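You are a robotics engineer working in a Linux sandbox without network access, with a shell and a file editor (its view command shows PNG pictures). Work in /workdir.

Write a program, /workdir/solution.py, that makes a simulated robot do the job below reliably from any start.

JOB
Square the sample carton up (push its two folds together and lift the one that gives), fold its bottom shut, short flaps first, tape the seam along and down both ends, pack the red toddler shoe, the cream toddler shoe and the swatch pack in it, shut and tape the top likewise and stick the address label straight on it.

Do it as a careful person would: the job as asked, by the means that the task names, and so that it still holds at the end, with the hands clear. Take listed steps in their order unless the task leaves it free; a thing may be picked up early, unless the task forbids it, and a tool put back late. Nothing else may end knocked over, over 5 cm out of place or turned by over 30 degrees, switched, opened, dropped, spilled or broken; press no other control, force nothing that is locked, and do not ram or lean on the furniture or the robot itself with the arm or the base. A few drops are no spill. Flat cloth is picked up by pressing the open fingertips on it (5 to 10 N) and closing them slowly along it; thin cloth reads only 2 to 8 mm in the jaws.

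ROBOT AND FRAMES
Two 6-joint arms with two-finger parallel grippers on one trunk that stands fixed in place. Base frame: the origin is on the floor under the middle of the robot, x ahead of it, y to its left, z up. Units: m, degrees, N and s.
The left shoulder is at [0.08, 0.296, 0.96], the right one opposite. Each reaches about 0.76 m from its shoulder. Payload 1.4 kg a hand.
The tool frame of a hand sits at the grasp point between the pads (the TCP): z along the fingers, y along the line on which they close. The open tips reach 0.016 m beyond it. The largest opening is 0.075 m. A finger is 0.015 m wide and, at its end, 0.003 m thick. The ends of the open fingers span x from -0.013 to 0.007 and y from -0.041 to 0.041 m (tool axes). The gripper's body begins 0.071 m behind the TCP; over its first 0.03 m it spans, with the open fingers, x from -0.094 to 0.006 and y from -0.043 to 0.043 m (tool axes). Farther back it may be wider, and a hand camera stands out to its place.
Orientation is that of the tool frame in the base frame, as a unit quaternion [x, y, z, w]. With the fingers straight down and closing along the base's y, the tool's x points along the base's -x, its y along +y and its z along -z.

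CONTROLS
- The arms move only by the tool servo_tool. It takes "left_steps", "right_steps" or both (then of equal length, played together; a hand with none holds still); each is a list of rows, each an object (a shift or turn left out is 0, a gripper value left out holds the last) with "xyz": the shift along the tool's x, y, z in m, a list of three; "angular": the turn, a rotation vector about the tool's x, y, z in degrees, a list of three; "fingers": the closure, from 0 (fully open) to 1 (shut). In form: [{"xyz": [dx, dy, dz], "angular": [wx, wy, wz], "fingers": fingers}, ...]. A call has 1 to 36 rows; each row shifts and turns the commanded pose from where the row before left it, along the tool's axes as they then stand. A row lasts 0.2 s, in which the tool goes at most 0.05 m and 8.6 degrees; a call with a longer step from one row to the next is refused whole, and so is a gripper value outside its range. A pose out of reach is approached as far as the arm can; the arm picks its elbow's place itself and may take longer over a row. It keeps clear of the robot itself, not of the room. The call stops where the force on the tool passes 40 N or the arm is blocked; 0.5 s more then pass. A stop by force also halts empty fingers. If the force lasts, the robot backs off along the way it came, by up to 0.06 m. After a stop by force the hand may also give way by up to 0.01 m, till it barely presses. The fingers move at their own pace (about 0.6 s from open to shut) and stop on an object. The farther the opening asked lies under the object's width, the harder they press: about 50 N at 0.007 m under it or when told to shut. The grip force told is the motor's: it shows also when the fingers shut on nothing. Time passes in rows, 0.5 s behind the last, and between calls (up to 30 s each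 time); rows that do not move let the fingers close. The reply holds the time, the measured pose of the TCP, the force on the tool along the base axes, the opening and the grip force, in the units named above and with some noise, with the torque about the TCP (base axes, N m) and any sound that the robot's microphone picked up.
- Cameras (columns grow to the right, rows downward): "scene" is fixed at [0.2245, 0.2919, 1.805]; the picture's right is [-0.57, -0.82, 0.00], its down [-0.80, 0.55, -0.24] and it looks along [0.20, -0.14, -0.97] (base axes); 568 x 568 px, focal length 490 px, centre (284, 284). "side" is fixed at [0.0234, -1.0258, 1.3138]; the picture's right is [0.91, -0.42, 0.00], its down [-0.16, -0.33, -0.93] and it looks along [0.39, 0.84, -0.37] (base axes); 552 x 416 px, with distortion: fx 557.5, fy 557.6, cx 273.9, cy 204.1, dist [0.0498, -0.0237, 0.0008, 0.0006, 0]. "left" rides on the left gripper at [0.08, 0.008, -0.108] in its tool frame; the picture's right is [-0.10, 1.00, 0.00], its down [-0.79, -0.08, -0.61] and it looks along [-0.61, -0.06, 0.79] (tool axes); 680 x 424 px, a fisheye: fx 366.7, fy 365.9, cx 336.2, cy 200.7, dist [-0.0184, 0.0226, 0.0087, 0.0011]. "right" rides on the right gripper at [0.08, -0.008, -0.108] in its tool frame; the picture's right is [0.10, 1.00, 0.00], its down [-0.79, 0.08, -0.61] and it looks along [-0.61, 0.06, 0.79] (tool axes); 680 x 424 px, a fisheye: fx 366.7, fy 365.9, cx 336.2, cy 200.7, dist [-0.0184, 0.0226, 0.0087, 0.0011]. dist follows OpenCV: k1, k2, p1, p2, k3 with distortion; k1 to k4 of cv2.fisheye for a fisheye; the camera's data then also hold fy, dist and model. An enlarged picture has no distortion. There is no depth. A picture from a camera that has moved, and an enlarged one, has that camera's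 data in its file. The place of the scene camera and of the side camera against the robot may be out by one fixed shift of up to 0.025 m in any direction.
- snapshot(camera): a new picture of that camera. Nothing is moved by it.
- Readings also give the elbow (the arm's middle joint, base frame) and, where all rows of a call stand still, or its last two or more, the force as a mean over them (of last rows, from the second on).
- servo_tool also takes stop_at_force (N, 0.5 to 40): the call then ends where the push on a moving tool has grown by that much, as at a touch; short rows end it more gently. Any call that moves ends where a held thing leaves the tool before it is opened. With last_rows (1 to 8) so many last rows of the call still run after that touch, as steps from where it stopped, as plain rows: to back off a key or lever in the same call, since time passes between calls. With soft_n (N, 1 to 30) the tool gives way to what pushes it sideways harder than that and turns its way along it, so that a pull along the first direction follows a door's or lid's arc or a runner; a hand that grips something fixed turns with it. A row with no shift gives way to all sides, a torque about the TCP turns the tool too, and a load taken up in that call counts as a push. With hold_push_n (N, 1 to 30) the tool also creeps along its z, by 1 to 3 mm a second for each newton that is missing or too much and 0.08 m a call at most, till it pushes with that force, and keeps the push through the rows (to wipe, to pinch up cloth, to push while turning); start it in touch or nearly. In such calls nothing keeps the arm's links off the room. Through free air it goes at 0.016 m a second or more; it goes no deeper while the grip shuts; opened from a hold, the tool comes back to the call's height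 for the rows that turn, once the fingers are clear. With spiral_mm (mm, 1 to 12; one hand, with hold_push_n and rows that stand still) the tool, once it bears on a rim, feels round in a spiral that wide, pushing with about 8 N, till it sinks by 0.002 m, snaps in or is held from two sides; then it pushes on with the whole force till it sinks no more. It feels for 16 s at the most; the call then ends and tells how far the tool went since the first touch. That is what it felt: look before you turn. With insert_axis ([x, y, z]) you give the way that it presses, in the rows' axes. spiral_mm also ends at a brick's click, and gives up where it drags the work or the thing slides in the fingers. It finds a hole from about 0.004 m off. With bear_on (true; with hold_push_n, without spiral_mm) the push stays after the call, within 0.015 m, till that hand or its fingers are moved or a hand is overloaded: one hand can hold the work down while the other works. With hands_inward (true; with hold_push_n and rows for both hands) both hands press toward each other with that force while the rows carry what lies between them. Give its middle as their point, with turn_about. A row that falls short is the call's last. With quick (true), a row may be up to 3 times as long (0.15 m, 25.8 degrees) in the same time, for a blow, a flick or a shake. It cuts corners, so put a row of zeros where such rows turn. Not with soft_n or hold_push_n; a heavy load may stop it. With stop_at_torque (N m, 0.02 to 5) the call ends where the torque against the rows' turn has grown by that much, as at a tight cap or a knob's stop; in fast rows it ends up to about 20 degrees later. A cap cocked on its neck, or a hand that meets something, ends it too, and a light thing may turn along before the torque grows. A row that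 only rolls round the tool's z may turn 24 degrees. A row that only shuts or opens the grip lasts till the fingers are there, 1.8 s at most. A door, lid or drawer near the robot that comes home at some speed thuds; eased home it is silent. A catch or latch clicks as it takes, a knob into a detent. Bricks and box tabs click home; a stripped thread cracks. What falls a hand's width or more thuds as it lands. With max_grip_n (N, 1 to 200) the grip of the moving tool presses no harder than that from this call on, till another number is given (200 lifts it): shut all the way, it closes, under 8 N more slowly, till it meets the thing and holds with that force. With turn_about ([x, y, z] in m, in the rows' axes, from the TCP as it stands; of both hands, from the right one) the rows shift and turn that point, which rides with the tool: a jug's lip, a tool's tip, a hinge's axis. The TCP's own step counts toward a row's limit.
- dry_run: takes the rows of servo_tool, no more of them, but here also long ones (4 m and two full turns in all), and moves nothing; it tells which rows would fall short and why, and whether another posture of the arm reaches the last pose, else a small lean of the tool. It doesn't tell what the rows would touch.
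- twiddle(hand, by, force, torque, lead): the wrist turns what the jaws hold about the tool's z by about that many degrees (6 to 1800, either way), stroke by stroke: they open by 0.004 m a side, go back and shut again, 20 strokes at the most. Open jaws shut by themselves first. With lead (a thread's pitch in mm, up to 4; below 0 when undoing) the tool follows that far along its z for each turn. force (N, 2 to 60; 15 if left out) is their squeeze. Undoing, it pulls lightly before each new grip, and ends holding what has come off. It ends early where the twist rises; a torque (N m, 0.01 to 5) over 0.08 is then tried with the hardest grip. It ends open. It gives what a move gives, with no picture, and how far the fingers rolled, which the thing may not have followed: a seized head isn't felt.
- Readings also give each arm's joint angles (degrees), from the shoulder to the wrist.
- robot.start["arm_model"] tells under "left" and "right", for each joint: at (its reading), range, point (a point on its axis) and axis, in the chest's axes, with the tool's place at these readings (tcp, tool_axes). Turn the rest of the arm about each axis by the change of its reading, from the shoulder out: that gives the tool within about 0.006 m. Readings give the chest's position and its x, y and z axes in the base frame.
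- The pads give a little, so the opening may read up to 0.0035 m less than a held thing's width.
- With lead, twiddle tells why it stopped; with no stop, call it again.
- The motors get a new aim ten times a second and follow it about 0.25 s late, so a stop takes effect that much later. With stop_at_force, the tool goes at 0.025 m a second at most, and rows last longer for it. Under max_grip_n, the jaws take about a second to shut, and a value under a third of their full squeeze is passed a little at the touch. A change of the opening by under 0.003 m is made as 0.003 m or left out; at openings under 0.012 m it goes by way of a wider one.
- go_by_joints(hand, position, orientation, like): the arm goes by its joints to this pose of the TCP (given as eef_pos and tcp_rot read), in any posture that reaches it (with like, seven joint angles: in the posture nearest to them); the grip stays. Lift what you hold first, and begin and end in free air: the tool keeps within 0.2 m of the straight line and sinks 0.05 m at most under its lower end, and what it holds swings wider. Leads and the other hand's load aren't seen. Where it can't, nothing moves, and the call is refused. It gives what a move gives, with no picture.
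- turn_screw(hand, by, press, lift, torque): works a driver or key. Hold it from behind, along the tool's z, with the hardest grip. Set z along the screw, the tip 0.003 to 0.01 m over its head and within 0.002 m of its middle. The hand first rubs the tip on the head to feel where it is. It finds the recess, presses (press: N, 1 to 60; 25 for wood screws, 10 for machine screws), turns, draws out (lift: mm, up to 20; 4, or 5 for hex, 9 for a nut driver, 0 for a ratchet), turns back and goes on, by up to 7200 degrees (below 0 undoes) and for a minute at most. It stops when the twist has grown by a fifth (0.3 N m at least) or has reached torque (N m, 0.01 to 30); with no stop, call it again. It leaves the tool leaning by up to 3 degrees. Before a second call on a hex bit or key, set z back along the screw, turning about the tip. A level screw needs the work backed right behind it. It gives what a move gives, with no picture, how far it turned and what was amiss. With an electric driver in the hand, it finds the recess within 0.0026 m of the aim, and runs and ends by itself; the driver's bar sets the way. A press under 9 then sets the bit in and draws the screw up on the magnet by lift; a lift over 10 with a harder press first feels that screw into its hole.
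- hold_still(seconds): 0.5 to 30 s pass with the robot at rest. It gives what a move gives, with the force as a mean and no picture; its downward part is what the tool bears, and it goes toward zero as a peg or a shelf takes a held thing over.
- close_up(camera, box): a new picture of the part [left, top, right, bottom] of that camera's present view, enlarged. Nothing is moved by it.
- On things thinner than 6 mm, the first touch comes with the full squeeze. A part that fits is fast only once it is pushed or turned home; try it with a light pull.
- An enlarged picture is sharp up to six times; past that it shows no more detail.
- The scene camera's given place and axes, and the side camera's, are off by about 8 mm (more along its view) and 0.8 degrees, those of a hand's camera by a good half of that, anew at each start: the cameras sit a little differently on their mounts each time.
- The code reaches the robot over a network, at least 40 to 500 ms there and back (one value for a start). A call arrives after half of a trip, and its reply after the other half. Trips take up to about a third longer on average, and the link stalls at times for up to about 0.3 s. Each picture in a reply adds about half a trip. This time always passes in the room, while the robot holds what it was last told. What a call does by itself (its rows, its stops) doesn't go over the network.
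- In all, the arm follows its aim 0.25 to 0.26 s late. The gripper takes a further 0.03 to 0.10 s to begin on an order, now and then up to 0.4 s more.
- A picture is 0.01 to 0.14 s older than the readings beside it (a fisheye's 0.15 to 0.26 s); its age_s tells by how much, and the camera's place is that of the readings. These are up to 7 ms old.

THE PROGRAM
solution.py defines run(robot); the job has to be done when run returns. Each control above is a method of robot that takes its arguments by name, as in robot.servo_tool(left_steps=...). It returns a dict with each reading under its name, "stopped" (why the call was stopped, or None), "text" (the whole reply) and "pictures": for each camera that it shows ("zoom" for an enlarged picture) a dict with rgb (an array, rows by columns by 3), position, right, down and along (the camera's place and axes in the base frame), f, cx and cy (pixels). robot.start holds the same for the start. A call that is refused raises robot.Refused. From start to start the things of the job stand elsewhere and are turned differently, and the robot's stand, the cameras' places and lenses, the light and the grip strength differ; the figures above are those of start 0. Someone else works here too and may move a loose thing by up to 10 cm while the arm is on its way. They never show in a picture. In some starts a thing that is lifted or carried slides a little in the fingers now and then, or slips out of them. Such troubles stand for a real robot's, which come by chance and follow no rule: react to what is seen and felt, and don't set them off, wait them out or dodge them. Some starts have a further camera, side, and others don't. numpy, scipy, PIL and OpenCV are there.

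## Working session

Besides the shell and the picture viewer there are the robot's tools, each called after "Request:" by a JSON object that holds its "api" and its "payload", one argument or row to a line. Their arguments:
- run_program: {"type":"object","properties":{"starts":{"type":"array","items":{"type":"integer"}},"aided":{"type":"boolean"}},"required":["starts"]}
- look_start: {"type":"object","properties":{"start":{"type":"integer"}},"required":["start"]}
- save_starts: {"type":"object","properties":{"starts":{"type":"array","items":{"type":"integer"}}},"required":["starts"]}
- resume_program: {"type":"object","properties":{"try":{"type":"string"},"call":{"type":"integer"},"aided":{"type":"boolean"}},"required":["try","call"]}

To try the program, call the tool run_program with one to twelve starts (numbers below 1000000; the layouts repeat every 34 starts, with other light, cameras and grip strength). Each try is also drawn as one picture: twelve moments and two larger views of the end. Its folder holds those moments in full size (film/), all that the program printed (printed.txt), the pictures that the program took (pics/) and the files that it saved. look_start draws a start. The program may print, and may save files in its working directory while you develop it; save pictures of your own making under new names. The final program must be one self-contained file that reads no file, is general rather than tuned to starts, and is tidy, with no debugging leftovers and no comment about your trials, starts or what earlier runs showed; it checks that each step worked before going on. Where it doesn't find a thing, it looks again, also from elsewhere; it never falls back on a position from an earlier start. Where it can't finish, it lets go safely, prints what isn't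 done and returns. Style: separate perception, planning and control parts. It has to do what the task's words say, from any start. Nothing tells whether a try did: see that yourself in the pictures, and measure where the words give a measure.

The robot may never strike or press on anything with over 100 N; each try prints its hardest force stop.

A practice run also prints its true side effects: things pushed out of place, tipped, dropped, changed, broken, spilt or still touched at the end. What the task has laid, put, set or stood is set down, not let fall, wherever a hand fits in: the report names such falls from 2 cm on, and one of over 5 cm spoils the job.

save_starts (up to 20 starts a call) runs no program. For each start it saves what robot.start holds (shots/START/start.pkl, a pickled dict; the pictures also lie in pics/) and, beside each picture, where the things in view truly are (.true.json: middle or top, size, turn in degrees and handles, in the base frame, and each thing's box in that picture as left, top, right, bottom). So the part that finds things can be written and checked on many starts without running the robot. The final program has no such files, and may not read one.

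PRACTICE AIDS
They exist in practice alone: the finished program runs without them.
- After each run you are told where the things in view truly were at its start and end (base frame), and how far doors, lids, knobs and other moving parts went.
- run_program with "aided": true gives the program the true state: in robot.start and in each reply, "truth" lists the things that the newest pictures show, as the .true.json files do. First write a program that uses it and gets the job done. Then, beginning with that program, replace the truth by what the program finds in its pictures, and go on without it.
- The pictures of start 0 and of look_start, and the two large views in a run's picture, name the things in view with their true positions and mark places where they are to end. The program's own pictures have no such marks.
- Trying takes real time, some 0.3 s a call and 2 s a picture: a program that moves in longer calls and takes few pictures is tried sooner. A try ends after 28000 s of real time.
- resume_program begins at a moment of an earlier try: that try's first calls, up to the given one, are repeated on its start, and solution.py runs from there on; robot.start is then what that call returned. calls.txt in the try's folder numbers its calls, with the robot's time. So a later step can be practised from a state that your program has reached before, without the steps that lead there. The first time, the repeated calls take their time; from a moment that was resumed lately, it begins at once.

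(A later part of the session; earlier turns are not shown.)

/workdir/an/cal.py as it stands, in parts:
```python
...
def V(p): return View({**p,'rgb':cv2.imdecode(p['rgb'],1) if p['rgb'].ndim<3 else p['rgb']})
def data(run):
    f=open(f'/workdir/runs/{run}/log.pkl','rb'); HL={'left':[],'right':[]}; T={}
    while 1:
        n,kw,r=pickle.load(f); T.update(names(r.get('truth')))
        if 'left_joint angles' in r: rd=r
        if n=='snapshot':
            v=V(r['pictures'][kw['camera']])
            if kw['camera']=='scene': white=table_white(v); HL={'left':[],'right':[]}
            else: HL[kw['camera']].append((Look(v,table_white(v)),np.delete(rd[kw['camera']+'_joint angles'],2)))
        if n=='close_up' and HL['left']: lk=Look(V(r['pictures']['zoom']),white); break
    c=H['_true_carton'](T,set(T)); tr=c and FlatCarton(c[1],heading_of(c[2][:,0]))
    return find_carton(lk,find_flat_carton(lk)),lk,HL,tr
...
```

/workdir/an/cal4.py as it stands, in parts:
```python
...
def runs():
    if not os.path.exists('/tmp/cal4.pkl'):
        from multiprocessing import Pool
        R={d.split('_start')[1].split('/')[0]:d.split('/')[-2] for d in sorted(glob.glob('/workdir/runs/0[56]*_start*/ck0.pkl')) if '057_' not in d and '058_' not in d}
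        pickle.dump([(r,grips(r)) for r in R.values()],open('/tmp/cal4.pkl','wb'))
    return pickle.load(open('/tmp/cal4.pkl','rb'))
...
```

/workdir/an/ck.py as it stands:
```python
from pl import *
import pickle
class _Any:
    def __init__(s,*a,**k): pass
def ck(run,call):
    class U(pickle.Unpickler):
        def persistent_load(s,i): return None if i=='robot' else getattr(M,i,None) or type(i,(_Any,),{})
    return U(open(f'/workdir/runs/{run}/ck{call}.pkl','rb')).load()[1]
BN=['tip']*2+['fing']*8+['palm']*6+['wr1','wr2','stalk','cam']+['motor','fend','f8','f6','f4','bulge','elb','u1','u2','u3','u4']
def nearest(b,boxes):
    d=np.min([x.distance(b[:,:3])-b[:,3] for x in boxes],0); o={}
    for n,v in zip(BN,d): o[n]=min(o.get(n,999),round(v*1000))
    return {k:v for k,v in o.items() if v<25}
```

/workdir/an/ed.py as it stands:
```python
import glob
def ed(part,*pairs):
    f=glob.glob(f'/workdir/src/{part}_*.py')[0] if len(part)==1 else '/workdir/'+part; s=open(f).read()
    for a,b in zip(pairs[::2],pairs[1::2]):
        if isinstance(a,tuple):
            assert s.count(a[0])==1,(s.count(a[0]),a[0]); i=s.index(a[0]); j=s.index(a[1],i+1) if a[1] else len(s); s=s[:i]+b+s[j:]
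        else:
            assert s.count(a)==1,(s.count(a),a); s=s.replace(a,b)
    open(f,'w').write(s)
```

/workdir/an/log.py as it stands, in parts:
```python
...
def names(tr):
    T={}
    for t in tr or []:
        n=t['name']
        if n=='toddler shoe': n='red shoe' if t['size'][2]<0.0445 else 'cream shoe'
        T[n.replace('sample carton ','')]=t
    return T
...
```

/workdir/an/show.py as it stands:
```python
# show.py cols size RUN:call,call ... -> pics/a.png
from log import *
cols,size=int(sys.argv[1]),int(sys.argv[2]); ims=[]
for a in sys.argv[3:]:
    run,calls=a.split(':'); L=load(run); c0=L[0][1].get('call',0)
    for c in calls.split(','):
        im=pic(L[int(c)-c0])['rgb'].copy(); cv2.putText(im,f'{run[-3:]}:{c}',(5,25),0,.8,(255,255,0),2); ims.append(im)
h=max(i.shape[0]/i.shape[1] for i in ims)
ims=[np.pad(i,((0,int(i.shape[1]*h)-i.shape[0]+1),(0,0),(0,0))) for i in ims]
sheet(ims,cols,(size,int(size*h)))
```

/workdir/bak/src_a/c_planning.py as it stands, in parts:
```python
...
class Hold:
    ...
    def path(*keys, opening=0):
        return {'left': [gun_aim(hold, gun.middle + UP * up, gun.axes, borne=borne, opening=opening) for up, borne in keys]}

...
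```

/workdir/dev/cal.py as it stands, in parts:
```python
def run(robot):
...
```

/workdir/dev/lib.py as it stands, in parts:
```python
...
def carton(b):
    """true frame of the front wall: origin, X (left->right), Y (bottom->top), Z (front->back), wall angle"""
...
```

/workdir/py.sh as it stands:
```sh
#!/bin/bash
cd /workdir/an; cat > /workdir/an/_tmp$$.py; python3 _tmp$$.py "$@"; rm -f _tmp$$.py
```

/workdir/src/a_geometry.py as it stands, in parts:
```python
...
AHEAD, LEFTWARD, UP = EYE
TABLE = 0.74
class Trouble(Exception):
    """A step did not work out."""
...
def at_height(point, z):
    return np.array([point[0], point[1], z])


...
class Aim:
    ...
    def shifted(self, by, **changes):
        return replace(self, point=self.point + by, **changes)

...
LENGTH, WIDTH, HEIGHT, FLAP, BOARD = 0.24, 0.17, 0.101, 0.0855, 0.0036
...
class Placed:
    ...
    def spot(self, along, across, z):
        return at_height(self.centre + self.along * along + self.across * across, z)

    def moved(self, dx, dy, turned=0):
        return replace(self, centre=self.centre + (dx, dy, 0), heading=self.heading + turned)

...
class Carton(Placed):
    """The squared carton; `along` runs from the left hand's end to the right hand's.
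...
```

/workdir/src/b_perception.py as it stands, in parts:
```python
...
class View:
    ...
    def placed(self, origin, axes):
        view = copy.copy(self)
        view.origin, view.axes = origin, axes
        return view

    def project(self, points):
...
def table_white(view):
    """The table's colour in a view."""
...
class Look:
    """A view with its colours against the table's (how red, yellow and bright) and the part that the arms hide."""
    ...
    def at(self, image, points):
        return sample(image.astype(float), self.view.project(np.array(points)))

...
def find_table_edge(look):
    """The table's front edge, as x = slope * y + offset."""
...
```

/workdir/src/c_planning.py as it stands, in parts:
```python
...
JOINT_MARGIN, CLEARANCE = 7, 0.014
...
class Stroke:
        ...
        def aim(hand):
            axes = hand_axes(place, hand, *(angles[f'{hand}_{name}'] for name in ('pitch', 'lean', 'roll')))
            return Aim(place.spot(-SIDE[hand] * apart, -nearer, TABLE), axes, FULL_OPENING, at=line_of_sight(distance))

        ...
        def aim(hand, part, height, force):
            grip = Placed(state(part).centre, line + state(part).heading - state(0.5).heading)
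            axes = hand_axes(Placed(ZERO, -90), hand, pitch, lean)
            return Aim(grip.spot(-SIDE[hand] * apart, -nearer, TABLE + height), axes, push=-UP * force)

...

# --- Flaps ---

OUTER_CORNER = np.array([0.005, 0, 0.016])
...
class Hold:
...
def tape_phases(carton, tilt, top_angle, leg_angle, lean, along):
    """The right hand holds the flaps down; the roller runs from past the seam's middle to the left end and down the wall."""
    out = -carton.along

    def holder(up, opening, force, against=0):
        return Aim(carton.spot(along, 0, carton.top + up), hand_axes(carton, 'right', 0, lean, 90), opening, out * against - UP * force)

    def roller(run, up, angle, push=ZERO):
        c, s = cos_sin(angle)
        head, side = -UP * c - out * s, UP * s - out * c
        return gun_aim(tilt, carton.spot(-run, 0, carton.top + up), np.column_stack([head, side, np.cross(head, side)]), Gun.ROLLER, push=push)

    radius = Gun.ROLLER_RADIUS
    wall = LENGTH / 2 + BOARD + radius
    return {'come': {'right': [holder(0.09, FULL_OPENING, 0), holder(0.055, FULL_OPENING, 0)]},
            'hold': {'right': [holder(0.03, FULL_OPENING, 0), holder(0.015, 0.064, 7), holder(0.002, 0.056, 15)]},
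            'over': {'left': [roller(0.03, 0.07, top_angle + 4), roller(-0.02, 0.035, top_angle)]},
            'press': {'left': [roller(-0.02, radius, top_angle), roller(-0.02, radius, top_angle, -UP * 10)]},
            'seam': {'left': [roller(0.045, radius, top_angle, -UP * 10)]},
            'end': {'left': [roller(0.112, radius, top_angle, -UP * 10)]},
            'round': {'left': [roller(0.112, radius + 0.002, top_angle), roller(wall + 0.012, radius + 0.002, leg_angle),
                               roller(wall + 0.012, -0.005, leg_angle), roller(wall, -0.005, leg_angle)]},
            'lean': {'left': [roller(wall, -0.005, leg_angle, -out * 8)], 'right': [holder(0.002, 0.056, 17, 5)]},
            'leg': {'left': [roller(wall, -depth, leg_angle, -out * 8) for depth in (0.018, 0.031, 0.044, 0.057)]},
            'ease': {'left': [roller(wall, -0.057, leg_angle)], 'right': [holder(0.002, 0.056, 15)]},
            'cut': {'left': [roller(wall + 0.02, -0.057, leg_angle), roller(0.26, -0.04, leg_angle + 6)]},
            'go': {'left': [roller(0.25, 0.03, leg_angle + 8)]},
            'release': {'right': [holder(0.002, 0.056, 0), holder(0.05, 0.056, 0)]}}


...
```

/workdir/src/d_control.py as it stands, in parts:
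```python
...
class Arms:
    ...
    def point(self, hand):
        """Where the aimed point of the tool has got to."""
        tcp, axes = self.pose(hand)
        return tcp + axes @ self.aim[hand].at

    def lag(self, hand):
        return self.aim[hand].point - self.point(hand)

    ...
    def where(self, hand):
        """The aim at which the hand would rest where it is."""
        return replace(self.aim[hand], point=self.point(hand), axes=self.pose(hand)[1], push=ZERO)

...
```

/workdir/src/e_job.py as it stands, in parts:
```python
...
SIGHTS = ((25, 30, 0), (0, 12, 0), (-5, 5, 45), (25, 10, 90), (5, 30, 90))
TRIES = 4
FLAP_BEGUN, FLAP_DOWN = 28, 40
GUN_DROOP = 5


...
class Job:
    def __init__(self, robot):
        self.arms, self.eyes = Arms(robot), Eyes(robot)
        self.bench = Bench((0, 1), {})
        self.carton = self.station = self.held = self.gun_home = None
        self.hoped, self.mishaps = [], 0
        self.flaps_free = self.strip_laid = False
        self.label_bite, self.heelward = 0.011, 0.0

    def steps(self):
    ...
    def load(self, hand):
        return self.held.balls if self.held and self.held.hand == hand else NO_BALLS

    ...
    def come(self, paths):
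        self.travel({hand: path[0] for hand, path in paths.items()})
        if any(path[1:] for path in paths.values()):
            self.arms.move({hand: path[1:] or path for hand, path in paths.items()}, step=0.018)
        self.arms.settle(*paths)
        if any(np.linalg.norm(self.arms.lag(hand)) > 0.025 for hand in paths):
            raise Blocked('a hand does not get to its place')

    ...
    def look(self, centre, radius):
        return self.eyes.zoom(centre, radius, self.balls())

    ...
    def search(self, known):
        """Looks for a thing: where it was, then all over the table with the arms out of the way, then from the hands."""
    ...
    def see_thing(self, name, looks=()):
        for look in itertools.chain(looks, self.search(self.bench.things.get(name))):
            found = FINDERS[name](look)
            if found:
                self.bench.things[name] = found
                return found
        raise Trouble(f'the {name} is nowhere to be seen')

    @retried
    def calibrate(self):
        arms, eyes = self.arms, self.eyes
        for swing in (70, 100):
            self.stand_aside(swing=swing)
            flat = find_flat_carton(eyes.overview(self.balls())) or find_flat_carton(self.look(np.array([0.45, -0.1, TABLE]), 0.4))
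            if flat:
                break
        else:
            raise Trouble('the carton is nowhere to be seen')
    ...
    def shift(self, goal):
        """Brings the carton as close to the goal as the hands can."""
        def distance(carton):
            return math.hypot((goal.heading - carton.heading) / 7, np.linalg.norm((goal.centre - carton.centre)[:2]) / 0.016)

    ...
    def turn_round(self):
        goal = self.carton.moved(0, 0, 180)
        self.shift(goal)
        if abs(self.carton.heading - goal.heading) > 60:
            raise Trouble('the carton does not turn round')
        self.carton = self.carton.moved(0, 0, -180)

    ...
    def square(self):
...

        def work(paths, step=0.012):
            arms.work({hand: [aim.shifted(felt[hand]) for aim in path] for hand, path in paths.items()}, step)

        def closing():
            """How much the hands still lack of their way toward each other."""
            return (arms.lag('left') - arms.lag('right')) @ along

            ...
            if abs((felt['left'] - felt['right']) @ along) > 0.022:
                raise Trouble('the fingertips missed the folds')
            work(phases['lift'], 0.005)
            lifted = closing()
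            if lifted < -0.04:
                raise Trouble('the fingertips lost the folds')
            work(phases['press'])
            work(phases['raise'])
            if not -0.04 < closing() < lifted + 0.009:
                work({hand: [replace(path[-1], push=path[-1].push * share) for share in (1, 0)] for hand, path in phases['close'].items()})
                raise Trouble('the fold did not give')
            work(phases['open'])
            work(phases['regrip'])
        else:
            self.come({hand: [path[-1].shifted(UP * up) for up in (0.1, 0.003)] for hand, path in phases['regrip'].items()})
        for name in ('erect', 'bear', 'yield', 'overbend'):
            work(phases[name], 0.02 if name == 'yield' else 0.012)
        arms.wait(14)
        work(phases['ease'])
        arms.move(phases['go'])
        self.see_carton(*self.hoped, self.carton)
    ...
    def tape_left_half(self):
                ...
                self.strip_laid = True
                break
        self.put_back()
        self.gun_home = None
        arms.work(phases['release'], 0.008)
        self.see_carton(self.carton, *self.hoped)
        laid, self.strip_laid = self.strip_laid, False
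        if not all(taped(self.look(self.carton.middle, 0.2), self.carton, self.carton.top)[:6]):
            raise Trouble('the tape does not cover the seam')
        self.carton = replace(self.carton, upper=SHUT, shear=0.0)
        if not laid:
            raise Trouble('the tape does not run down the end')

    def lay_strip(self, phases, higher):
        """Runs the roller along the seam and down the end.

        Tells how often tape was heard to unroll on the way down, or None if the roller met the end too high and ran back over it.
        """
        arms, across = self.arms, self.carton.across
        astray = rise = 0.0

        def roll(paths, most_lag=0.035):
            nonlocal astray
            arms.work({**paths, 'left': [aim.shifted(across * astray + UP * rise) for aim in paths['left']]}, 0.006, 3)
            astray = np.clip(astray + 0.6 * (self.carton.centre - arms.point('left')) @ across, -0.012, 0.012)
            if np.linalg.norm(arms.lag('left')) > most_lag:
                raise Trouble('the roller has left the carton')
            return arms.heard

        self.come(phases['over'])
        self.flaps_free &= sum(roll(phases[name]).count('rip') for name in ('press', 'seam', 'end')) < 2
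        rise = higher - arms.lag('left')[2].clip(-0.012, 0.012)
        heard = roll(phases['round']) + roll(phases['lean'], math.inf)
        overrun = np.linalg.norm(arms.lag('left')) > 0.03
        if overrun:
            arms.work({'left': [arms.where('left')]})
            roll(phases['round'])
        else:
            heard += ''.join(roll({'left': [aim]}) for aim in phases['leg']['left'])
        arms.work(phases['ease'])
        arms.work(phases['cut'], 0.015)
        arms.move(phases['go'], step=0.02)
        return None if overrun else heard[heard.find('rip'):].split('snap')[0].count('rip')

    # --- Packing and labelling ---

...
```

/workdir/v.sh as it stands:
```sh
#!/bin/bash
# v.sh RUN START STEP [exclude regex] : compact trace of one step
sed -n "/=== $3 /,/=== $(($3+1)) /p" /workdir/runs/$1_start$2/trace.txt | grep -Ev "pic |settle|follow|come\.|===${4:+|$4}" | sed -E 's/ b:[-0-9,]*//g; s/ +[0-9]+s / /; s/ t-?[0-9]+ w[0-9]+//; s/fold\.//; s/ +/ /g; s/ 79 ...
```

```bash
cd /workdir && ./py.sh <<'E'
from ed import ed
ed('e',"""        def work(paths, step=0.012):
            arms.work({hand: [aim.shifted(felt[hand]) for aim in path] for hand, path in paths.items()}, step)
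""","""        def work(paths, step=0.012, effort=1):
            arms.work({hand: [aim.shifted(felt[hand], push=aim.push * effort) for aim in path] for hand, path in paths.items()}, step)
""",
("            if not -0.04 < closing() < lifted + 0.009:","            work(phases['regrip'])"),"""            for effort in (1, 1.4, 1.9):
                work({hand: path[-1:] for hand, path in phases['raise'].items()}, effort=effort)
                if -0.045 < closing() < lifted + 0.0055 - 0.009 * (effort - 1):
                    break
            else:
                work({hand: [replace(path[-1], push=path[-1].push * share) for share in (1, 0)] for hand, path in phases['close'].items()})
                raise Trouble('the fold did not give')
            work(phases['open'], effort=effort)
""")
E
sed -n '/lifted = closing/,/else:$/p;' src/e_job.py | tail -5; grep -n "regrip" src/e_job.py; W=110 ./v.sh 060 88 5 | grep -E "SEE|!!|SEAM|END|PRESS|L.roll" | head -60
```

```text
            for effort in (1, 1.4, 1.9):
                work({hand: path[-1:] for hand, path in phases['raise'].items()}, effort=effort)
                if -0.045 < closing() < lifted + 0.0055 - 0.009 * (effort - 1):
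                    break
            else:
428:            work(phases['regrip'])
430:            self.come({hand: [path[-1].shifted(UP * up) for up in (0.1, 0.003)] for hand, path in phases['regrip'].items()})
 SEE gun [541 127] 8.3 err [7 -3] -0.7 
110 roll.PRESS l[4 -4 9]f10 c[401 -132 876] h-104 t:-,0,1,- H[-57 23 10] rip
111 roll.SEAM l[8 1 8]f10 H[-58 22 10] rip rip
112 roll.END l[11 5 7]f10 c[402 -132 876] h-104 t:-,0,1,0 H[-58 22 11] rip rip
 SEE carton 0.2s [406 -132] -106.0 err [5 0] -1.0 
 SEE carton 0.2s [404 -131] -32.2 err [4 -1] -0.4 
 SEE carton 0.2s [406 -128] 61.9 err [4 0] -0.4 
 SEE carton 0.2s [406 -131] 73.7 err [4 -1] -0.6 
 SEE gun [542 121] 7.6 err [7 -3] -0.4 
172 roll.PRESS l[0 -4 7]f10 c[407 -131 876] h74 t:0,-,-,-2 H[-56 22 10] rip
173 roll.SEAM l[9 1 7]f10 H[-60 22 10] rip
174 roll.END l[16 7 7]f10 t:0,-,4,-2 H[-61 22 11] snap
 SEE carton 0.2s [411 -130] -105.5 err [3 0] -0.4 
!! Trying again: the tape does not cover the seam.
 SEE carton 0.1s [411 -130] -105.4 err [4 -1] -0.6 
 SEE gun [542 116] 7.6 err [7 -4] -0.4 
211 roll.PRESS l[-1 -4 8]f10 t:0,-,-,-4 H[-55 22 11] rip
212 roll.SEAM l[8 1 7]f10 H[-57 22 11] rip
213 roll.END l[12 5 7]f10 t:0,-,7,-4 H[-57 22 12] snap
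 SEE carton 0.2s [418 -130] -105.0 err [4 0] -0.7 
!! Trying again: the tape does not cover the seam.
 SEE carton 0.1s [418 -130] -104.8 
 SEE gun [540 110] 7.8 err [6 -4] -0.2 
251 roll.PRESS l[5 -2 8]f10 c[418 -131 876] h75 t:0,-,-,-3 H[-58 23 10] rip
252 roll.SEAM l[11 1 7]f10 H[-61 22 11] 
253 roll.END l[16 7 7]f10 t:0,-,4,-3 H[-60 23 11] snap
 SEE carton 0.2s [421 -129] -104.4 err [3 0] -0.3 
!! Trying again: the tape does not cover the seam.
 SEE carton 0.1s [421 -129] -104.4 
 SEE gun [540 108] 8.1 err [6 -3] -0.9 
293 roll.PRESS l[3 0 8]f10 c[422 -130 876] h76 t:0,-,-,-4 H[-54 22 10] rip
294 roll.SEAM l[10 1 8]f10 H[-58 23 11] rip
295 roll.END l[16 7 8]f10 t:0,-,5,-4 H[-58 23 11] snap
 SEE carton 0.2s [426 -130] -104.1 err [3 0] -0.4 
!! FAILED 5 tape the bottom Trouble('the tape does not cover the seam')
```

```bash
cd /workdir && cat > an/drift.py <<'E'
import glob,re,sys,numpy as np
for f in sorted(glob.glob(f'/workdir/runs/{sys.argv[1]}_*/trace.txt')):
    o=[]; h=-90
    for l in open(f):
        m=re.search(r'SEE carton \S+ \[.*?\] (\S+)',l)
        if m: h=(float(m[1])+180)%180-180
        m=re.match(r' *\d+ +\d+s roll.(PRESS|SEAM|END) +l\[(.*?)\]',l)
        if not m: continue
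        a=np.radians(h); d=-np.array(m[2].split(),float)@[-np.sin(a),np.cos(a),0]
        o.append(('| h%d '%h if m[1]=='PRESS' else '')+'%+d'%d+'r'*l.count('rip')+'S'*l.count('snap'))
    print(f.split('/')[3].replace('_start',':'),*o[:15])
E
python3 an/drift.py '0[56][90]'
```

```text
050:41
059:77
059:78
059:79
059:80
059:81
059:82
059:84
059:85
060:86 | h-95 +1r -5rr -5rr | h-95 +0r -7r -11 | h-96 -3r -5rr -4rr | h-113 -1r -3rr -3rr
060:87 | h-110 -1r -5rr -5rr | h-108 +1r -4r -3rr | h-70 -1r +0rr -3rr | h-70 +0r -1rr -1rr
060:88 | h-106 -4r -7rr -9rr | h-106 -1r -8r -13S | h-105 +0r -7r -10S | h-104 -5r -10 -13S | h-104 -2r -9r -13S
060:89
060:90 | h-95 +0r -6r -8rr | h-95 +1r -4rr -4rr | h-95 -3r -7rr -6rr | h-119 -1r -6rr -5rr | h-119 +0r -4rr -4rr
060:91 | h-94 -4r -5rr -8r | h-93 +0r -4rr -6rr | h-115 -4r -6rr -3rr | h-119 +0r -4rr -5rr
060:92 | h-113 -3r -6rr -7rr | h-113 +0r -7rr -7rr | h-113 -3r -6rr -7rr | h-113 -1r -7rr -7rr | h-101 +0r -6rr -6rr
060:94 | h-94 -3r -5rr -7rr | h-94 +0r -4rr -7rr | h-94 -3rr -5rr -8rr | h-94 -5r -7rr -8rr | h-94 -4r -8rr -10rr
060:95 | h-112 -1r -6rr -5rr | h-111 +0r -6rr -4rr | h-111 +0r -6rr -4rr | h-115 -2r -3rr -4rr
060:96 | h-110 -3r -8r -9rr | h-115 -4r -12r -12rr | h-107 +0r -7r -7rr | h-107 -3 -4 -5 | h-107 -2r -10r -9rr
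```

```bash
cd /workdir && W=110 ./v.sh 060 92 14 | tail -9; ./v.sh 060 92 5 | grep -E "roll|SEE" | sed -E 's/ c\[.*\] h-?[0-9]+//; s/ t:[-0-9,]*//; s/ H\[.*\]//' | head -34 | tr '\n' ';'; ls runs/060_start92/*.pkl | tr '\n' ' ' | sed 's/runs.060_start92.//g'
```

```text
465 handle.GO l[4 -2 8] r[-2 1 -8] 
 SEE carton 0.2s [517 -103] -56.2 err [-6 2] -0.4 
471 handle.SQUEEZE l[-1 1 -4]f6 r[1 -2 1]f6 
472 handle.WORK l[-10 0 -4]f7 r[0 3 -8]f7 c[527 -107 797] h-49 
473 handle.EASE l[2 -1 4] r[-4 -1 -14] c[526 -106] h-48 
474 handle.GO l[1 2 2] r[-6 -1 -18] 
 SEE carton 0.2s [521 -104] -48.8 err [-6 2] -0.2 
TROUBLE the carton does not turn round
!! FAILED 14 tape the top Trouble('the carton does not turn round')
 SEE gun [491 259] 13.0 err [-6 4] 0.0 ;111 roll.PRESS l[3 -2 4]f10 rip;112 roll.SEAM l[7 1 6]f10 rip rip;113 roll.END l[8 0 6]f10 rip rip;114 roll.L l[-1 -7 3] ;115 roll.L l[3 -4 7]f8 r[-3 1 1]f17 rip;116 roll.L l[5 -4 5]f8 ;117 roll.L l[5 -4 6]f8 rip;118 roll.L l[5 -4 4]f8 ;119 roll.L l[5 -4 4]f8 ;126 roll.PRESS l[-1 -3 4]f10 rip;127 roll.SEAM l[10 4 5]f10 rip rip;128 roll.END l[10 4 5]f10 rip rip;129 roll.L l[-3 -6 1] rip;130 roll.L l[2 -2 4]f8 r[-2 2 3]f17 ;131 roll.L l[3 -3 1]f8 rip;132 roll.L l[4 -2 1]f8 ;133 roll.L l[4 -2 1]f8 rip;134 roll.L l[4 -2 2]f8 ; SEE carton 0.2s [408 -77] -113.6 err [-5 2] -0.1 ; SEE carton 0.2s [410 -79] -30.3 err [-6 1] -0.1 ; SEE carton 0.2s [408 -82] 56.5 err [-6 1] 0.0 ; SEE carton 0.2s [409 -79] 66.6 err [-5 2] -0.2 ; SEE gun [496 255] 11.7 err [-4 4] -0.3 ;188 roll.PRESS l[2 -3 5]f10 rip;189 roll.SEAM l[8 2 6]f10 rip rip;190 roll.END l[9 1 7]f10 rip rip;191 roll.L l[1 -6 3] ;192 roll.L l[4 -3 5]f8 r[7 5 4]f17 rip;193 roll.L l[4 -3 2]f8 ;194 roll.L l[5 -3 1]f8 rip;195 roll.L l[5 -3 1]f8 ;196 roll.L l[5 -4 1]f8 ;204 roll.PRESS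 l[1 -2 5]f10 rip;ck0.pkl ck225.pkl ck243.pkl ck251.pkl ck277.pkl ck302.pkl ck32.pkl ck342.pkl ck366.pkl ck390.pkl ck415.pkl ck51.pkl ck64.pkl ck82.pkl ck94.pkl log.pkl see.pkl 
```

```bash
cd /workdir && W=110 ./v.sh 060 92 14 | grep -E "SEE|PLAN|handle.WORK" ; cat an/legs.py | head -20; ./py.sh <<'E'
from ck import *
j=ck('060_start92',415); print(j.carton.centre,j.carton.heading,j.station.centre,j.station.heading,j.bench.edge,{k:(v.centre.round(2),round(v.heading)) for k,v in j.bench.things.items()})
E
python3 an/show.py 1 420 060_start92:475
```

```text
 SEE gun [498 251] 10.5 err [-5 3] -0.5 
422 handle.WORK l[-2 0 -5]f7 r[4 -2 4]f7 c[522 -105] h-102 
 SEE carton 0.2s [515 -103] -101.8 err [-5 2] -0.3 
 PLAN strain 0.04
 SEE carton 0.2s [515 -102] -101.8 err [-6 2] -0.1 
463 handle.WORK l[-10 -3 -2]f7 r[5 2 -1]f7 c[523 -106] h-56 
 SEE carton 0.2s [517 -103] -56.2 err [-6 2] -0.4 
472 handle.WORK l[-10 0 -4]f7 r[0 3 -8]f7 c[527 -107 797] h-49 
 SEE carton 0.2s [521 -104] -48.8 err [-6 2] -0.2 
"""per strip: gun angle from the vertical, lateral offset and yaw on the seam and on the leg; sounds per call"""
from pl import *
import re,glob
H={}; exec(open('../dev/h.py').read().split('def _true_carton')[1].split('def _mm')[0].join(['def _true_carton','']),M.__dict__,H)
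R=[]
for d in sorted(glob.glob('../runs/%s_start*'%sys.argv[1])):
    L=load(d[8:]); c0=L[0][1]['call']; tr=[l for l in open(d+'/trace.txt') if re.search(r'roll\.',l)]
    T={};C=[];c=None
    for e in L:
        t=names(e[2].get('truth')); T.update(t); c=H['_true_carton'](T,set(t)) or c; C.append(c)
    S=[]
    for l in tr:
        i=int(l.split()[0])
        if 'PRESS' in l: S.append([])
        g=names(L[i-c0][2].get('truth')).get('red tape gun'); c=C[i-c0]; h=wrap(heading_of(c[2][:,0])+90,180)-90
        snd=''.join({'rip':'r','snap':'S'}.get(w,'') for w in l.split()) or '.'
        if g:
            a=90-(math.degrees(math.asin(min(1,np.diff(g['foot_top_z'])[0]/.3315)))-22.15); dy=wrap(g['yaw']-h,180); cs=cos_sin(a)
            S[-1].append((i,a,(g['centre']-c[1])@yaw(h)[:,1]*1000+dy*2,dy,g['tilt']-90,snd,(g['centre'][2]-.141*cs[0]-.05*cs[1]-c[1][2]-.0523)*1000))
        else: S[-1].append((i,0,0,0,0,snd,0))
[ 0.4174 -0.0529  0.74  ] -74.23138337486954 [ 0.4411 -0.0618  0.74  ] -90.65355806773212 (np.float64(0.5500000000000007), np.float64(0.2964999999999999)) {'gun': (array([0.5 , 0.26, 0.78]), 12), 'label': (array([ 0.51, -0.33,  0.82]), -173)}
```

View /workdir/pics/a.png

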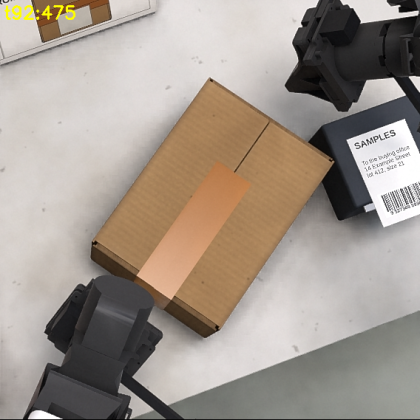

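```bash
cd /workdir && ls shots | wc -l && ./py.sh <<'E'
from ck import *
import glob
from cal import V
def edge2(look):
    ys=np.arange(-0.6,0.6,0.02)
    def step(line):
        inner,outer=([(np.polyval(line,y)+d,y,TABLE) for y in ys] for d in (0.007,-0.007))
        return np.mean(np.log(look.at(look.bright,inner)/look.at(look.bright,outer)).clip(0,0.2)*(look.at(look.bright,inner)>0.6))
    L=list(itertools.product(np.arange(-0.3,0.3,0.015),np.arange(0.15,0.42,0.005))); look.bright=look.bright.astype(float); S=[step(l) for l in L]; k=np.argmax(S)
    return L[k],S[k],max(s for s,l in zip(S,L) if abs(l[1]-L[k][1])>.02 or abs(l[0]-L[k][0])>.1)
def one(run):
    f=open(f'/workdir/runs/{run}/log.pkl','rb'); n=0; st=pickle.load(f)[2]
    while n<2:
        k,kw,r=pickle.load(f); n+=k=='snapshot' and kw['camera']=='scene'
    v=V(r['pictures']['scene']); lk=Look(v,table_white(v)); a=find_table_edge(lk); b=edge2(lk)
    return '%s old %.2f %.3f new %.2f %.3f  %.2f/%.2f'%(run[-2:],*a,*b[0],*b[1:])
R={d.split('_start')[1].split('/')[0]:d.split('/')[-2] for d in sorted(glob.glob('/workdir/runs/0[56]*_start*/ck0.pkl'))}
from multiprocessing import Pool
o=Pool(2).map(one,R.values())
for a,b in zip(o[::2],o[1::2]+['']): print(a,'  ',b)
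E
```

```text
34
68 old -0.08 0.296 new -0.10 0.300  0.20/0.06    69 old 0.10 0.202 new 0.11 0.205  0.19/0.07
70 old 0.03 0.280 new 0.03 0.290  0.19/0.09    71 old 0.08 0.193 new 0.06 0.190  0.18/0.06
72 old 0.03 0.368 new 0.03 0.370  0.19/0.07    73 old 0.03 0.293 new 0.02 0.295  0.19/0.08
74 old -0.01 0.168 new -0.03 0.170  0.14/0.06    76 old 0.00 0.174 new 0.00 0.180  0.20/0.06
83 old 0.06 0.207 new 0.06 0.205  0.19/0.07    93 old 0.08 0.257 new 0.06 0.260  0.18/0.06
75 old -0.10 0.312 new -0.09 0.320  0.20/0.06    77 old 0.03 0.220 new 0.02 0.225  0.20/0.06
78 old 0.01 0.172 new 0.11 0.180  0.12/0.08    79 old 0.03 0.243 new 0.02 0.250  0.20/0.07
80 old -0.05 0.201 new -0.06 0.205  0.20/0.06    81 old -0.03 0.199 new -0.04 0.195  0.15/0.06
82 old 0.13 0.294 new 0.12 0.295  0.20/0.06    84 old -0.03 0.207 new -0.01 0.210  0.20/0.06
85 old -0.08 0.283 new 0.03 0.315  0.13/0.05    86 old 0.08 0.272 new 0.08 0.275  0.19/0.07
87 old 0.05 0.255 new 0.03 0.255  0.19/0.06    88 old 0.13 0.285 new 0.14 0.290  0.19/0.06
89 old -0.09 0.268 new -0.09 0.270  0.17/0.07    90 old 0.08 0.167 new 0.08 0.175  0.19/0.06
91 old -0.05 0.233 new -0.01 0.240  0.20/0.06    92 old 0.58 0.281 new -0.12 0.290  0.19/0.06
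94 old 0.10 0.188 new 0.12 0.195  0.15/0.07    95 old -0.03 0.244 new -0.04 0.245  0.19/0.06
96 old -0.08 0.212 new -0.07 0.215  0.19/0.07    
```

```bash
cd /workdir && ./py.sh <<'E'
from ed import ed
ed('b',('''    """The table's front edge, as x = slope * y + offset."""''','\n\ndef find_fingertips'),'''    """The table's front edge, as x = slope * y + offset: the line along which its bright top meets something darker."""
    lines = np.array(list(itertools.product(np.arange(-0.3, 0.3, 0.015), np.arange(0.14, 0.42, 0.004))))
    ys = np.arange(-0.6, 0.6, 0.02)
    points = (lines[:, :1] * ys + lines[:, 1:])[..., None] * AHEAD + ys[:, None] * LEFTWARD + TABLE * UP
    inner, outer = (look.at(look.bright, points + AHEAD * step) for step in (0.011, -0.003))
    return tuple(lines[(np.log(inner / outer).clip(0, 0.2) * (inner > 0.6)).mean(1).argmax()])
''')
E
sed -n 20,40p an/legs.py | cut -c1-260; cd an; python3 legs.py 060 a | cut -c1-150 | head -50
```

```text
        else: S[-1].append((i,0,0,0,0,snd,0))
    for s in S:
        if len(s)>8: R.append((s[6][1],'%s:%s:%d top %d %d/%d,%d leg %d %d/%d,%d z%d %s'%(d[9:11],d[17:],s[0][0],*s[2][1:5],*s[6][1:5],s[4][6],' '.join(x[5] for x in s))))
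for _,l in sorted(R):
    if len(sys.argv)>2 or 'S' in l or l.split(' z')[1].count('r')<8: print(l)
print(len(R),np.percentile([r[0] for r in R],(10,50,90)))
60:87:495 top 63 -4/0,0 leg 44 2/3,1 z-11 r rr rr . r r . r Sr
60:87:432 top 63 -6/0,0 leg 44 3/3,2 z-14 r rr rr . r r . r Sr
60:91:195 top 67 -6/0,-1 leg 66 0/2,2 z-7 r rr rr . r . r r .
60:94:124 top 67 2/0,1 leg 66 9/4,2 z-20 r rr rr . . r r . .
60:86:122 top 69 7/3,1 leg 66 14/6,2 z-15 r rr rr r . . . Sr .
60:90:199 top 67 -4/0,0 leg 66 -2/1,1 z-17 r rr rr . r r r . .
60:91:131 top 67 -1/0,-1 leg 66 2/0,1 z-12 r rr r . r r . r .
60:90:126 top 67 -9/-1,0 leg 66 -5/0,1 z-5 r r rr . r r . r .
60:86:138 top 69 -13/-3,-2 leg 67 0/1,0 z-8 r r . Sr r r . r .
60:86:200 top 68 2/1,-1 leg 67 3/0,0 z-15 r rr rr . r r r . .
60:94:260 top 66 -2/0,0 leg 67 1/0,1 z-12 r rr rr . r r . r .
60:94:193 top 67 5/2,1 leg 67 9/4,2 z-15 r rr rr . r r . r .
60:88:251 top 72 -12/-2,-3 leg 70 -4/0,0 z-10 r . S r r r . r .
60:92:438 top 72 1/0,0 leg 70 6/2,1 z-15 r rr rr r . r . r Sr
60:91:422 top 72 3/0,-1 leg 70 4/2,1 z-9 r rr rr . r r . r Sr
60:88:172 top 72 -12/-2,-3 leg 70 -2/0,0 z-14 r r S r r r . r .
60:88:211 top 72 -12/0,-2 leg 70 -5/1,0 z-11 r r S . r r . r .
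60:88:293 top 72 -12/-2,-2 leg 70 -3/0,-1 z-12 r r S r r r . r .
60:88:110 top 72 2/-1,-2 leg 70 8/0,0 z-12 r rr rr . r r . r .
60:96:522 top 72 -1/-3,-1 leg 70 4/0,-1 z-13 r r rr . r r . r Sr
60:96:506 top 71 16/2,1 leg 71 19/4,1 z-12 . . . . . . . . .
60:90:458 top 72 0/0,0 leg 71 4/2,1 z-10 r rr rr . r r . r Sr
60:91:476 top 73 0/0,-1 leg 71 2/2,2 z-9 r rr rr . r . r r Sr
60:87:190 top 72 -5/0,0 leg 71 -1/1,1 z-9 r r rr r . r . r .
60:96:443 top 71 2/-1,0 leg 71 5/0,-1 z-12 r r rr . r r . r Sr
60:90:398 top 72 2/0,0 leg 71 4/1,1 z-10 r rr rr . r . r r Sr
60:95:445 top 73 0/-1,0 leg 72 4/1,1 z-11 r rr rr . r r . r Sr
60:86:495 top 72 3/0,0 leg 72 8/1,0 z-12 r rr rr . r r . r Sr
60:92:126 top 74 2/0,0 leg 72 8/2,0 z-14 r rr rr r . r . r .
60:92:111 top 73 0/-1,0 leg 72 7/1,-1 z-23 r rr rr . r . r . .
60:95:206 top 72 -4/-1,-1 leg 72 -1/0,0 z-11 r rr rr r r r . r .
60:87:128 top 72 1/0,0 leg 72 7/1,1 z-8 r rr rr r r r . r .
60:94:604 top 74 0/-1,0 leg 72 3/1,1 z-15 r rr rr . r r . r Sr
60:96:144 top 73 3/-1,0 leg 72 7/0,-1 z-19 r r rr . r r r . .
60:92:204 top 74 0/0,-1 leg 72 6/3,0 z-15 r rr rr r . r . r .
60:95:143 top 73 1/-1,0 leg 72 7/0,0 z-13 r rr rr . r r . r .
60:92:188 top 74 -1/0,-1 leg 73 3/1,0 z-19 r rr rr . r . r . .
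60:94:527 top 73 -2/-1,0 leg 73 1/0,0 z-10 r rr rr r r r . r Sr
60:96:203 top 74 -3/-3,-1 leg 73 0/-1,-1 z-23 r r rr r r . r . .
60:95:497 top 74 0/0,0 leg 73 5/2,0 z-8 r rr rr . r r . r Sr
40 [66.4876 70.9167 72.8869]
```

```bash
cd /workdir && ./v.sh 060 94 5 | grep -E "roll|!!" | sed -E 's/ c\[.*\] h-?[0-9]+//; s/ t:[-0-9,]*//; s/ H\[.*\]//; s/roll.//' | sed -n 3,24p | tr '\n' ';'; echo; ./py.sh <<'E'
from ck import *
from cal import V
import glob
def sees(run):
    f=open(f'/workdir/runs/{run}/see.pkl','rb'); o=[]
    try:
        while 1: o.append(pickle.load(f))
    except EOFError: return o
rows=[]
for run in ['060_start%d'%s for s in (86,87,90,91,92,94,95,96)]:
    L=load(run); S=[s for s in sees(run) if s[0]=='carton' and s[7]]; ims=[]
    cuts=[int(l.split()[0]) for l in open(f'/workdir/runs/{run}/trace.txt') if 'tape_left_half.RELEASE' in l]
    for c in cuts:
        s=next(s for s in S if s[5]>c); v=V(L[s[5]][2]['pictures']['zoom']).placed(s[1],s[2]); ca=Carton(**s[7][1])
        P=np.array([[ca.spot(-.1236,a,ca.top-d) for a in np.linspace(.06,-.06,70)] for d in np.linspace(-.015,.085,70)])
        ims.append(cv2.remap(v.rgb,v.project(P).astype(np.float32),None,cv2.INTER_LINEAR))
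    print(run[-2:],s[1].round(2),cuts); rows.append(np.hstack((ims+[ims[0]*0]*5)[:5]))
cv2.imwrite('/workdir/pics/a.png',np.hstack([np.vstack(rows[:4]),np.vstack(rows[4:])])[...,::-1])
E
```

```text
126 END l[8 1 9]f10 rip rip;127 L l[-4 -10 10] ;128 L l[-4 -5 1]f8 r[2 -5 0]f17 ;129 L l[-5 -5 -4]f8 rip;130 L l[-4 -5 -2]f8 rip;131 L l[-3 -6 0]f8 ;132 L l[-3 -5 -1]f8 ;140 PRESS l[1 0 4]f10 rip;141 SEAM l[5 0 4]f10 rip rip;142 END l[8 0 6]f10 rip rip;143 L l[-10 -3 -18] ;144 L l[30 40 -33]f8 r[2 -5 0]f17 ;146 L l[-12 -4 -16] ;154 PRESS l[4 1 4]f10 rip rip;155 SEAM l[6 4 5]f10 rip rip;156 END l[9 3 5]f10 rip rip;157 L l[-14 -3 -24] ;158 L l[31 42 -34]f8 r[2 -5 0]f17 ;160 L l[-14 -3 -24] ;!! Trying again: the tape does not run down the end.;193 PRESS l[6 0 9]f10 rip;194 SEAM l[8 0 9]f10 rip rip;
86 [0.28 0.25 1.78] [155, 219]
87 [0.54 0.02 1.85] [147, 208, 450, 512]
90 [0.02 0.08 2.19] [144, 217, 417, 478]
91 [0.   0.08 2.13] [150, 213, 441, 494]
92 [0.32 0.09 1.84] [143, 223, 455]
94 [0.06 0.18 1.76] [169, 212, 279, 567, 624]
95 [0.07 0.49 2.11] [161, 224, 462, 515]
96 [ 0.22 -0.    1.82] [162, 222, 461, 541]
```

View /workdir/pics/a.png

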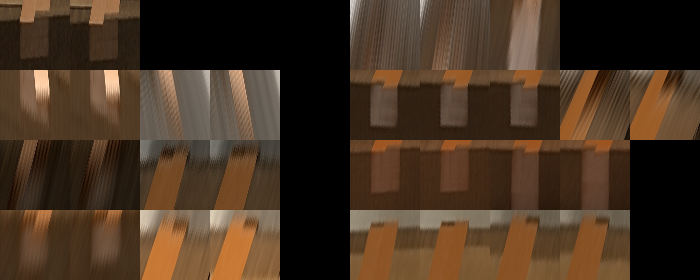

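```bash
cd /workdir/an && python3 legs.py 060 a > /tmp/legs.txt; cd ..; ./py.sh <<'E'
import re,numpy as np
X=[]
for l in open('/tmp/legs.txt'):
    m=re.match(r'60:(\d+):(\d+).* z(\S+)',l)
    if not m: continue
    T=[x for x in open(f'/workdir/runs/060_start{m[1]}/trace.txt') if 'roll.' in x]; k=next(i for i,x in enumerate(T) if x.split()[0]==m[2])
    if k and int(m[2])-int(T[k-1].split()[0])<12: continue
    z=[float(re.search(r' l\[(.*?)\]',x)[1].split()[2]) for x in T[k+2:k+5]]; X.append(z+[float(m[3])])
X=np.array(X); print(len(X),X.mean(0).round(1),X.std(0).round(1))
for c in ([0],[1],[2],[0,1],[0,2]):
    A=np.c_[X[:,c],np.ones(len(X))]; b=np.linalg.lstsq(A,X[:,3],rcond=None)[0]; print(c,b.round(2),(X[:,3]-A@b).std().round(1))
E
```

```text
35 [  6.4   0.5  -1.4 -12.7] [2.1 3.  3.4 4.1]
[0] [  0.24 -14.18] 4.1
[1] [ -0.8  -12.23] 3.4
[2] [ -1.04 -14.11] 2.2
[0, 1] [  0.45  -0.85 -15.05] 3.3
[0, 2] [ -0.    -1.04 -14.09] 2.2
```

```bash
cd /workdir && ./py.sh <<'E'
from ed import ed
ed('c',("            'round': {'left'","            'leg': {"),"""            'round': {'left': [roller(0.112, radius + 0.002, top_angle), roller(wall + 0.024, radius + 0.002, leg_angle),
                               roller(wall + 0.024, -0.005, leg_angle)]},
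            'lean': {'left': [roller(wall, -0.005, leg_angle, -out * force) for force in (0, 8)],
                     'right': [holder(0.002, 0.056, 15), holder(0.002, 0.056, 17, 5)]},
""",
'''# --- Flaps ---
''','''def turning_spot(liked, bench):
    """The nearest spot at which the carton can turn without sweeping into anything."""
    boxes, radius = bench.boxes(), math.hypot(LENGTH, WIDTH) / 2 + CLEARANCE

    def lacks(shift):
        spot = at_height(liked[:2] + shift, TABLE + 0.02)
        return [5 * max(radius - box.distance(spot), 0) for box in boxes] + list(shift)

    return liked + (*least_squares(lacks, np.zeros(2), bounds=(-0.05, 0.05), x_scale=0.01).x, 0)


# --- Flaps ---
''')
ed('e',("        arms, across = self.arms, self.carton.across\n","        arms.work(phases['ease'])\n        arms.work(phases['cut']"),"""        arms, across = self.arms, self.carton.across
        lead = rise = 0.0

        def astray():
            return (arms.point('left') - self.carton.centre) @ across - self.seam_offset

        def roll(paths, most_lag=0.035):
            nonlocal lead
            arms.work({**paths, 'left': [aim.shifted(across * (self.seam_offset + lead) + UP * rise) for aim in paths['left']]}, 0.006, 3)
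            lead = np.clip(lead - 0.6 * astray(), -0.012, 0.012)
            if np.linalg.norm(arms.lag('left')) > most_lag:
                raise Trouble('the roller has left the carton')
            return arms.heard

        self.come(phases['over'])
        self.flaps_free &= sum(roll(phases[name]).count('rip') for name in ('press', 'seam', 'end')) < 2
        self.strayed, rise = astray(), higher - arms.lag('left')[2].clip(-0.012, 0.012)
        roll(phases['round'])
        heard = roll(phases['lean'], math.inf)
        overrun, sunk = np.linalg.norm(arms.lag('left')) > 0.03, arms.lag('left')[2]
        if overrun:
            arms.work({'left': [arms.where('left')]})
            roll(phases['round'])
        else:
            back_up = [phases['lean']['left'][-1].shifted(UP * min(sunk + 0.003, 0.012))] if sunk > 0.001 else []
            heard += ''.join(roll({'left': [aim]}) for aim in back_up + phases['leg']['left'])
""",
"""            raise Trouble('the tape does not cover the seam')""","""            self.seam_offset = np.clip(self.seam_offset + 0.007 * np.sign(ROLLER_DRIFT - self.strayed), -0.012, 0.012)
            raise Trouble('the tape does not cover the seam')""",
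"GUN_DROOP = 5\n","GUN_DROOP, ROLLER_DRIFT = 5, -0.007\n","TRIES = 4","TRIES = 6",
"        self.label_bite, self.heelward = 0.011, 0.0\n","        self.seam_offset = self.strayed = self.heelward = 0.0\n        self.label_bite = 0.011\n",
("        goal = self.carton.moved(0, 0, 180)\n","    @retried\n    def stand_up"),"""        heading = self.carton.heading + 180
        for liked in (self.carton.centre, self.station.centre, self.station.centre - AHEAD * 0.04):
            self.shift(replace(self.carton, centre=turning_spot(liked, self.bench), heading=heading))
            if abs(self.carton.heading - heading) < 60:
                self.carton = self.carton.moved(0, 0, -180)
                return
        raise Trouble('the carton does not turn round')

""")
E
W=120 ./v.sh 060 86 14 'SEE gun NONE|SEE carton|nowhere' | tail -12; grep -E "pic " runs/060_start86/trace.txt | awk '$2>500' | head -12 | tr -s ' ' | tr '\n' ';'
```

```text
508 draw_back.let_go.tape l[1 -1 7] r[2 1 5] c[433 -142] h-113 
562 draw_back.let_go.T l[0 1 0] r[-3 1 -1] 
615 draw_back.let_go.T l[3 -1 1] r[-1 -2 1] 
669 draw_back.let_go.T l[3 -4 3] r[-3 3 -1] 
724 draw_back.let_go.tape l[4 -2 1] r[-4 -1 -2] 
778 draw_back.let_go.T l[-1 0 -1] r[-2 2 -1] 
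833 draw_back.let_go.T l[-2 1 -1] r[-4 0 1] 
888 draw_back.let_go.T l[0 -2 -1] r[-1 -1 -2] 
943 draw_back.let_go.tape l[5 -2 4] r[-4 3 -1] 
998 draw_back.let_go.T l[-4 3 -2] r[-3 0 -2] 
1053 draw_back.let_go.T l[-6 1 -2] r[-3 3 -1] 
1108 draw_back.let_go.T l[0 0 -3] r[-2 2 -1] 
 pic 510 close_up scene; pic 512 close_up scene; pic 514 close_up scene; pic 515 close_up scene; pic 516 close_up scene; pic 517 close_up scene; pic 519 close_up scene; pic 520 close_up scene; pic 521 close_up scene; pic 522 close_up scene; pic 526 snapshot left; pic 530 snapshot left;
```

```bash
cd /workdir && grep -E "^50[3-8] " runs/060_start86/trace.txt | sed -E 's/ b:[-0-9,]* t:[-0-9,]*//; s/ +/ /g' | cut -c1-130; python3 an/show.py 2 380 060_start86:512,526; ./py.sh <<'E'
from ck import *
L=load('060_start86')
for i in (505,506,507,508,509,512):
    g=names(L[i][2].get('truth')).get('red tape gun'); print(i,L[i][2].get('stopped'),g and (g['centre'],g['yaw'],g['tilt'],g['foot_top_z']),L[i][2].get('left_grip_width'),[l for l in L[i][2].get('text','').splitlines() if 'heard' in l])
E
```

```text
503 1404s roll.lay_strip l[0 -3 -3]f8 c[434 -143 792] h-112 t89 w91 H[-55 17 17] snap rip
504 1406s lay_strip.EASE l[1 -9 8] r[-1 2 -2]f15 c[434 -143 792] h-112 t89 w91 H[-59 16 16] 
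505 1409s lay_strip.CUT l[0 -9 0] c[434 -143 792] h-112 t89 w91 H[-62 19 20] snap
506 1411s lay_strip.GO l[1 -2 10] c[434 -143 792] h-112 t89 w91 H[-60 16 18] 
507 1419s follow.travel.come l[0 0 0] c[434 -143 792] h-112 t89 w91 H[13 -53 71] 
508 1424s draw_back.let_go.tape l[1 -1 7] r[2 1 5] c[433 -142 792] h-113 t89 w91 
505 None ([0.587, 0.21, 0.885], -112.0, 90, [0.791, 0.98]) 0.0218 ['heard: snap']
506 None ([0.584, 0.201, 0.938], -112.0, 89, [0.85, 1.027]) 0.0218 []
507 stopped in row 32 (left hand): the held thing left the tool; the commanded pose is now the measured one ([0.506, 0.051, 0.786], 10.0, 90, [0.706, 0.865]) 0.0 []
508 None ([0.506, 0.051, 0.786], 10.0, 90, [0.706, 0.865]) 0.0079 []
509 None None 0.0 []
512 None None None []
```

View /workdir/pics/a.png

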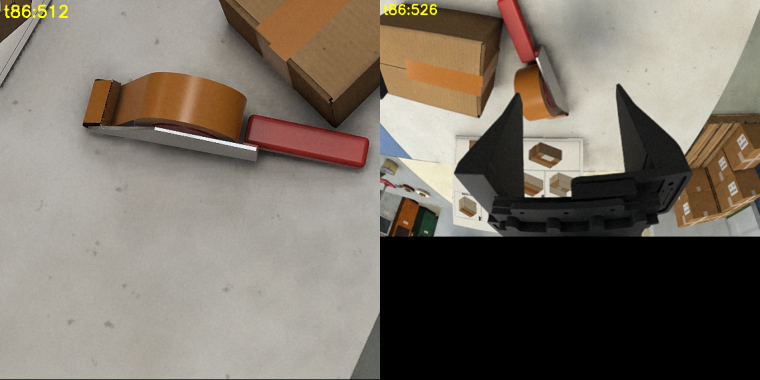

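```bash
cd /workdir && cat > an/slips.py <<'E'
from ck import *
import glob,re
def one(run):
    L=load(run); c0=L[0][1]['call']; o=[]; tr={l.split()[0]:l.split()[2] for l in open(f'/workdir/runs/{run}/trace.txt') if re.match(r' *\d+ +\d+s ',l)}; w=0; n=0
    for i,(k,kw,r) in enumerate(L):
        if 'left_grip_width' not in r: continue
        if 'left hand): the held thing left' in (r.get('stopped') or '') and .017<w<.025:
            g=next((names(e[2].get('truth')).get('red tape gun') for e in L[i+1:i+9] if 'red tape gun' in names(e[2].get('truth'))),None)
            prev=next(tr[str(j+c0)] for j in range(i-1,0,-1) if str(j+c0) in tr)
            o.append('%s:%s:%d after %s row %s/%d %s'%(run[1:3],run[9:],i+c0,prev[-12:],re.search(r'row (\d+)',r['stopped'])[1],len(kw['left_steps']),g and '%s y%d t%d'%(g['centre'],g['yaw'],g['tilt'])))
        w=r['left_grip_width']
    return o
from multiprocessing import Pool
for o in Pool(2).map(one,[d.split('/')[-2] for d in sorted(glob.glob(f'/workdir/runs/{sys.argv[1]}_start*/see.pkl'))]):
    for l in o: print(l)
E
cd an; python3 slips.py '0[56]*'
```

```text
51:70:730 after .let_go.tape row 32/32 [0.574, 0.144, 0.769] y47 t0
51:73:490 after take.GRASP row 22/22 [0.506, 0.089, 0.769] y18 t0
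51:73:578 after OUND.RELEASE row 25/36 None
55:70:465 after strip.END.GO row 15/32 None
60:86:507 after lay_strip.GO row 32/32 [0.506, 0.051, 0.786] y10 t90
60:94:503 after settle.grasp row 16/18 [0.456, 0.112, 0.769] y5 t0
60:94:539 after lay_strip.GO row 35/36 [0.378, 0.024, 0.769] y-23 t0
60:96:421 after ft_half.LIFT row 9/32 [0.459, 0.205, 0.769] y-7 t0
```

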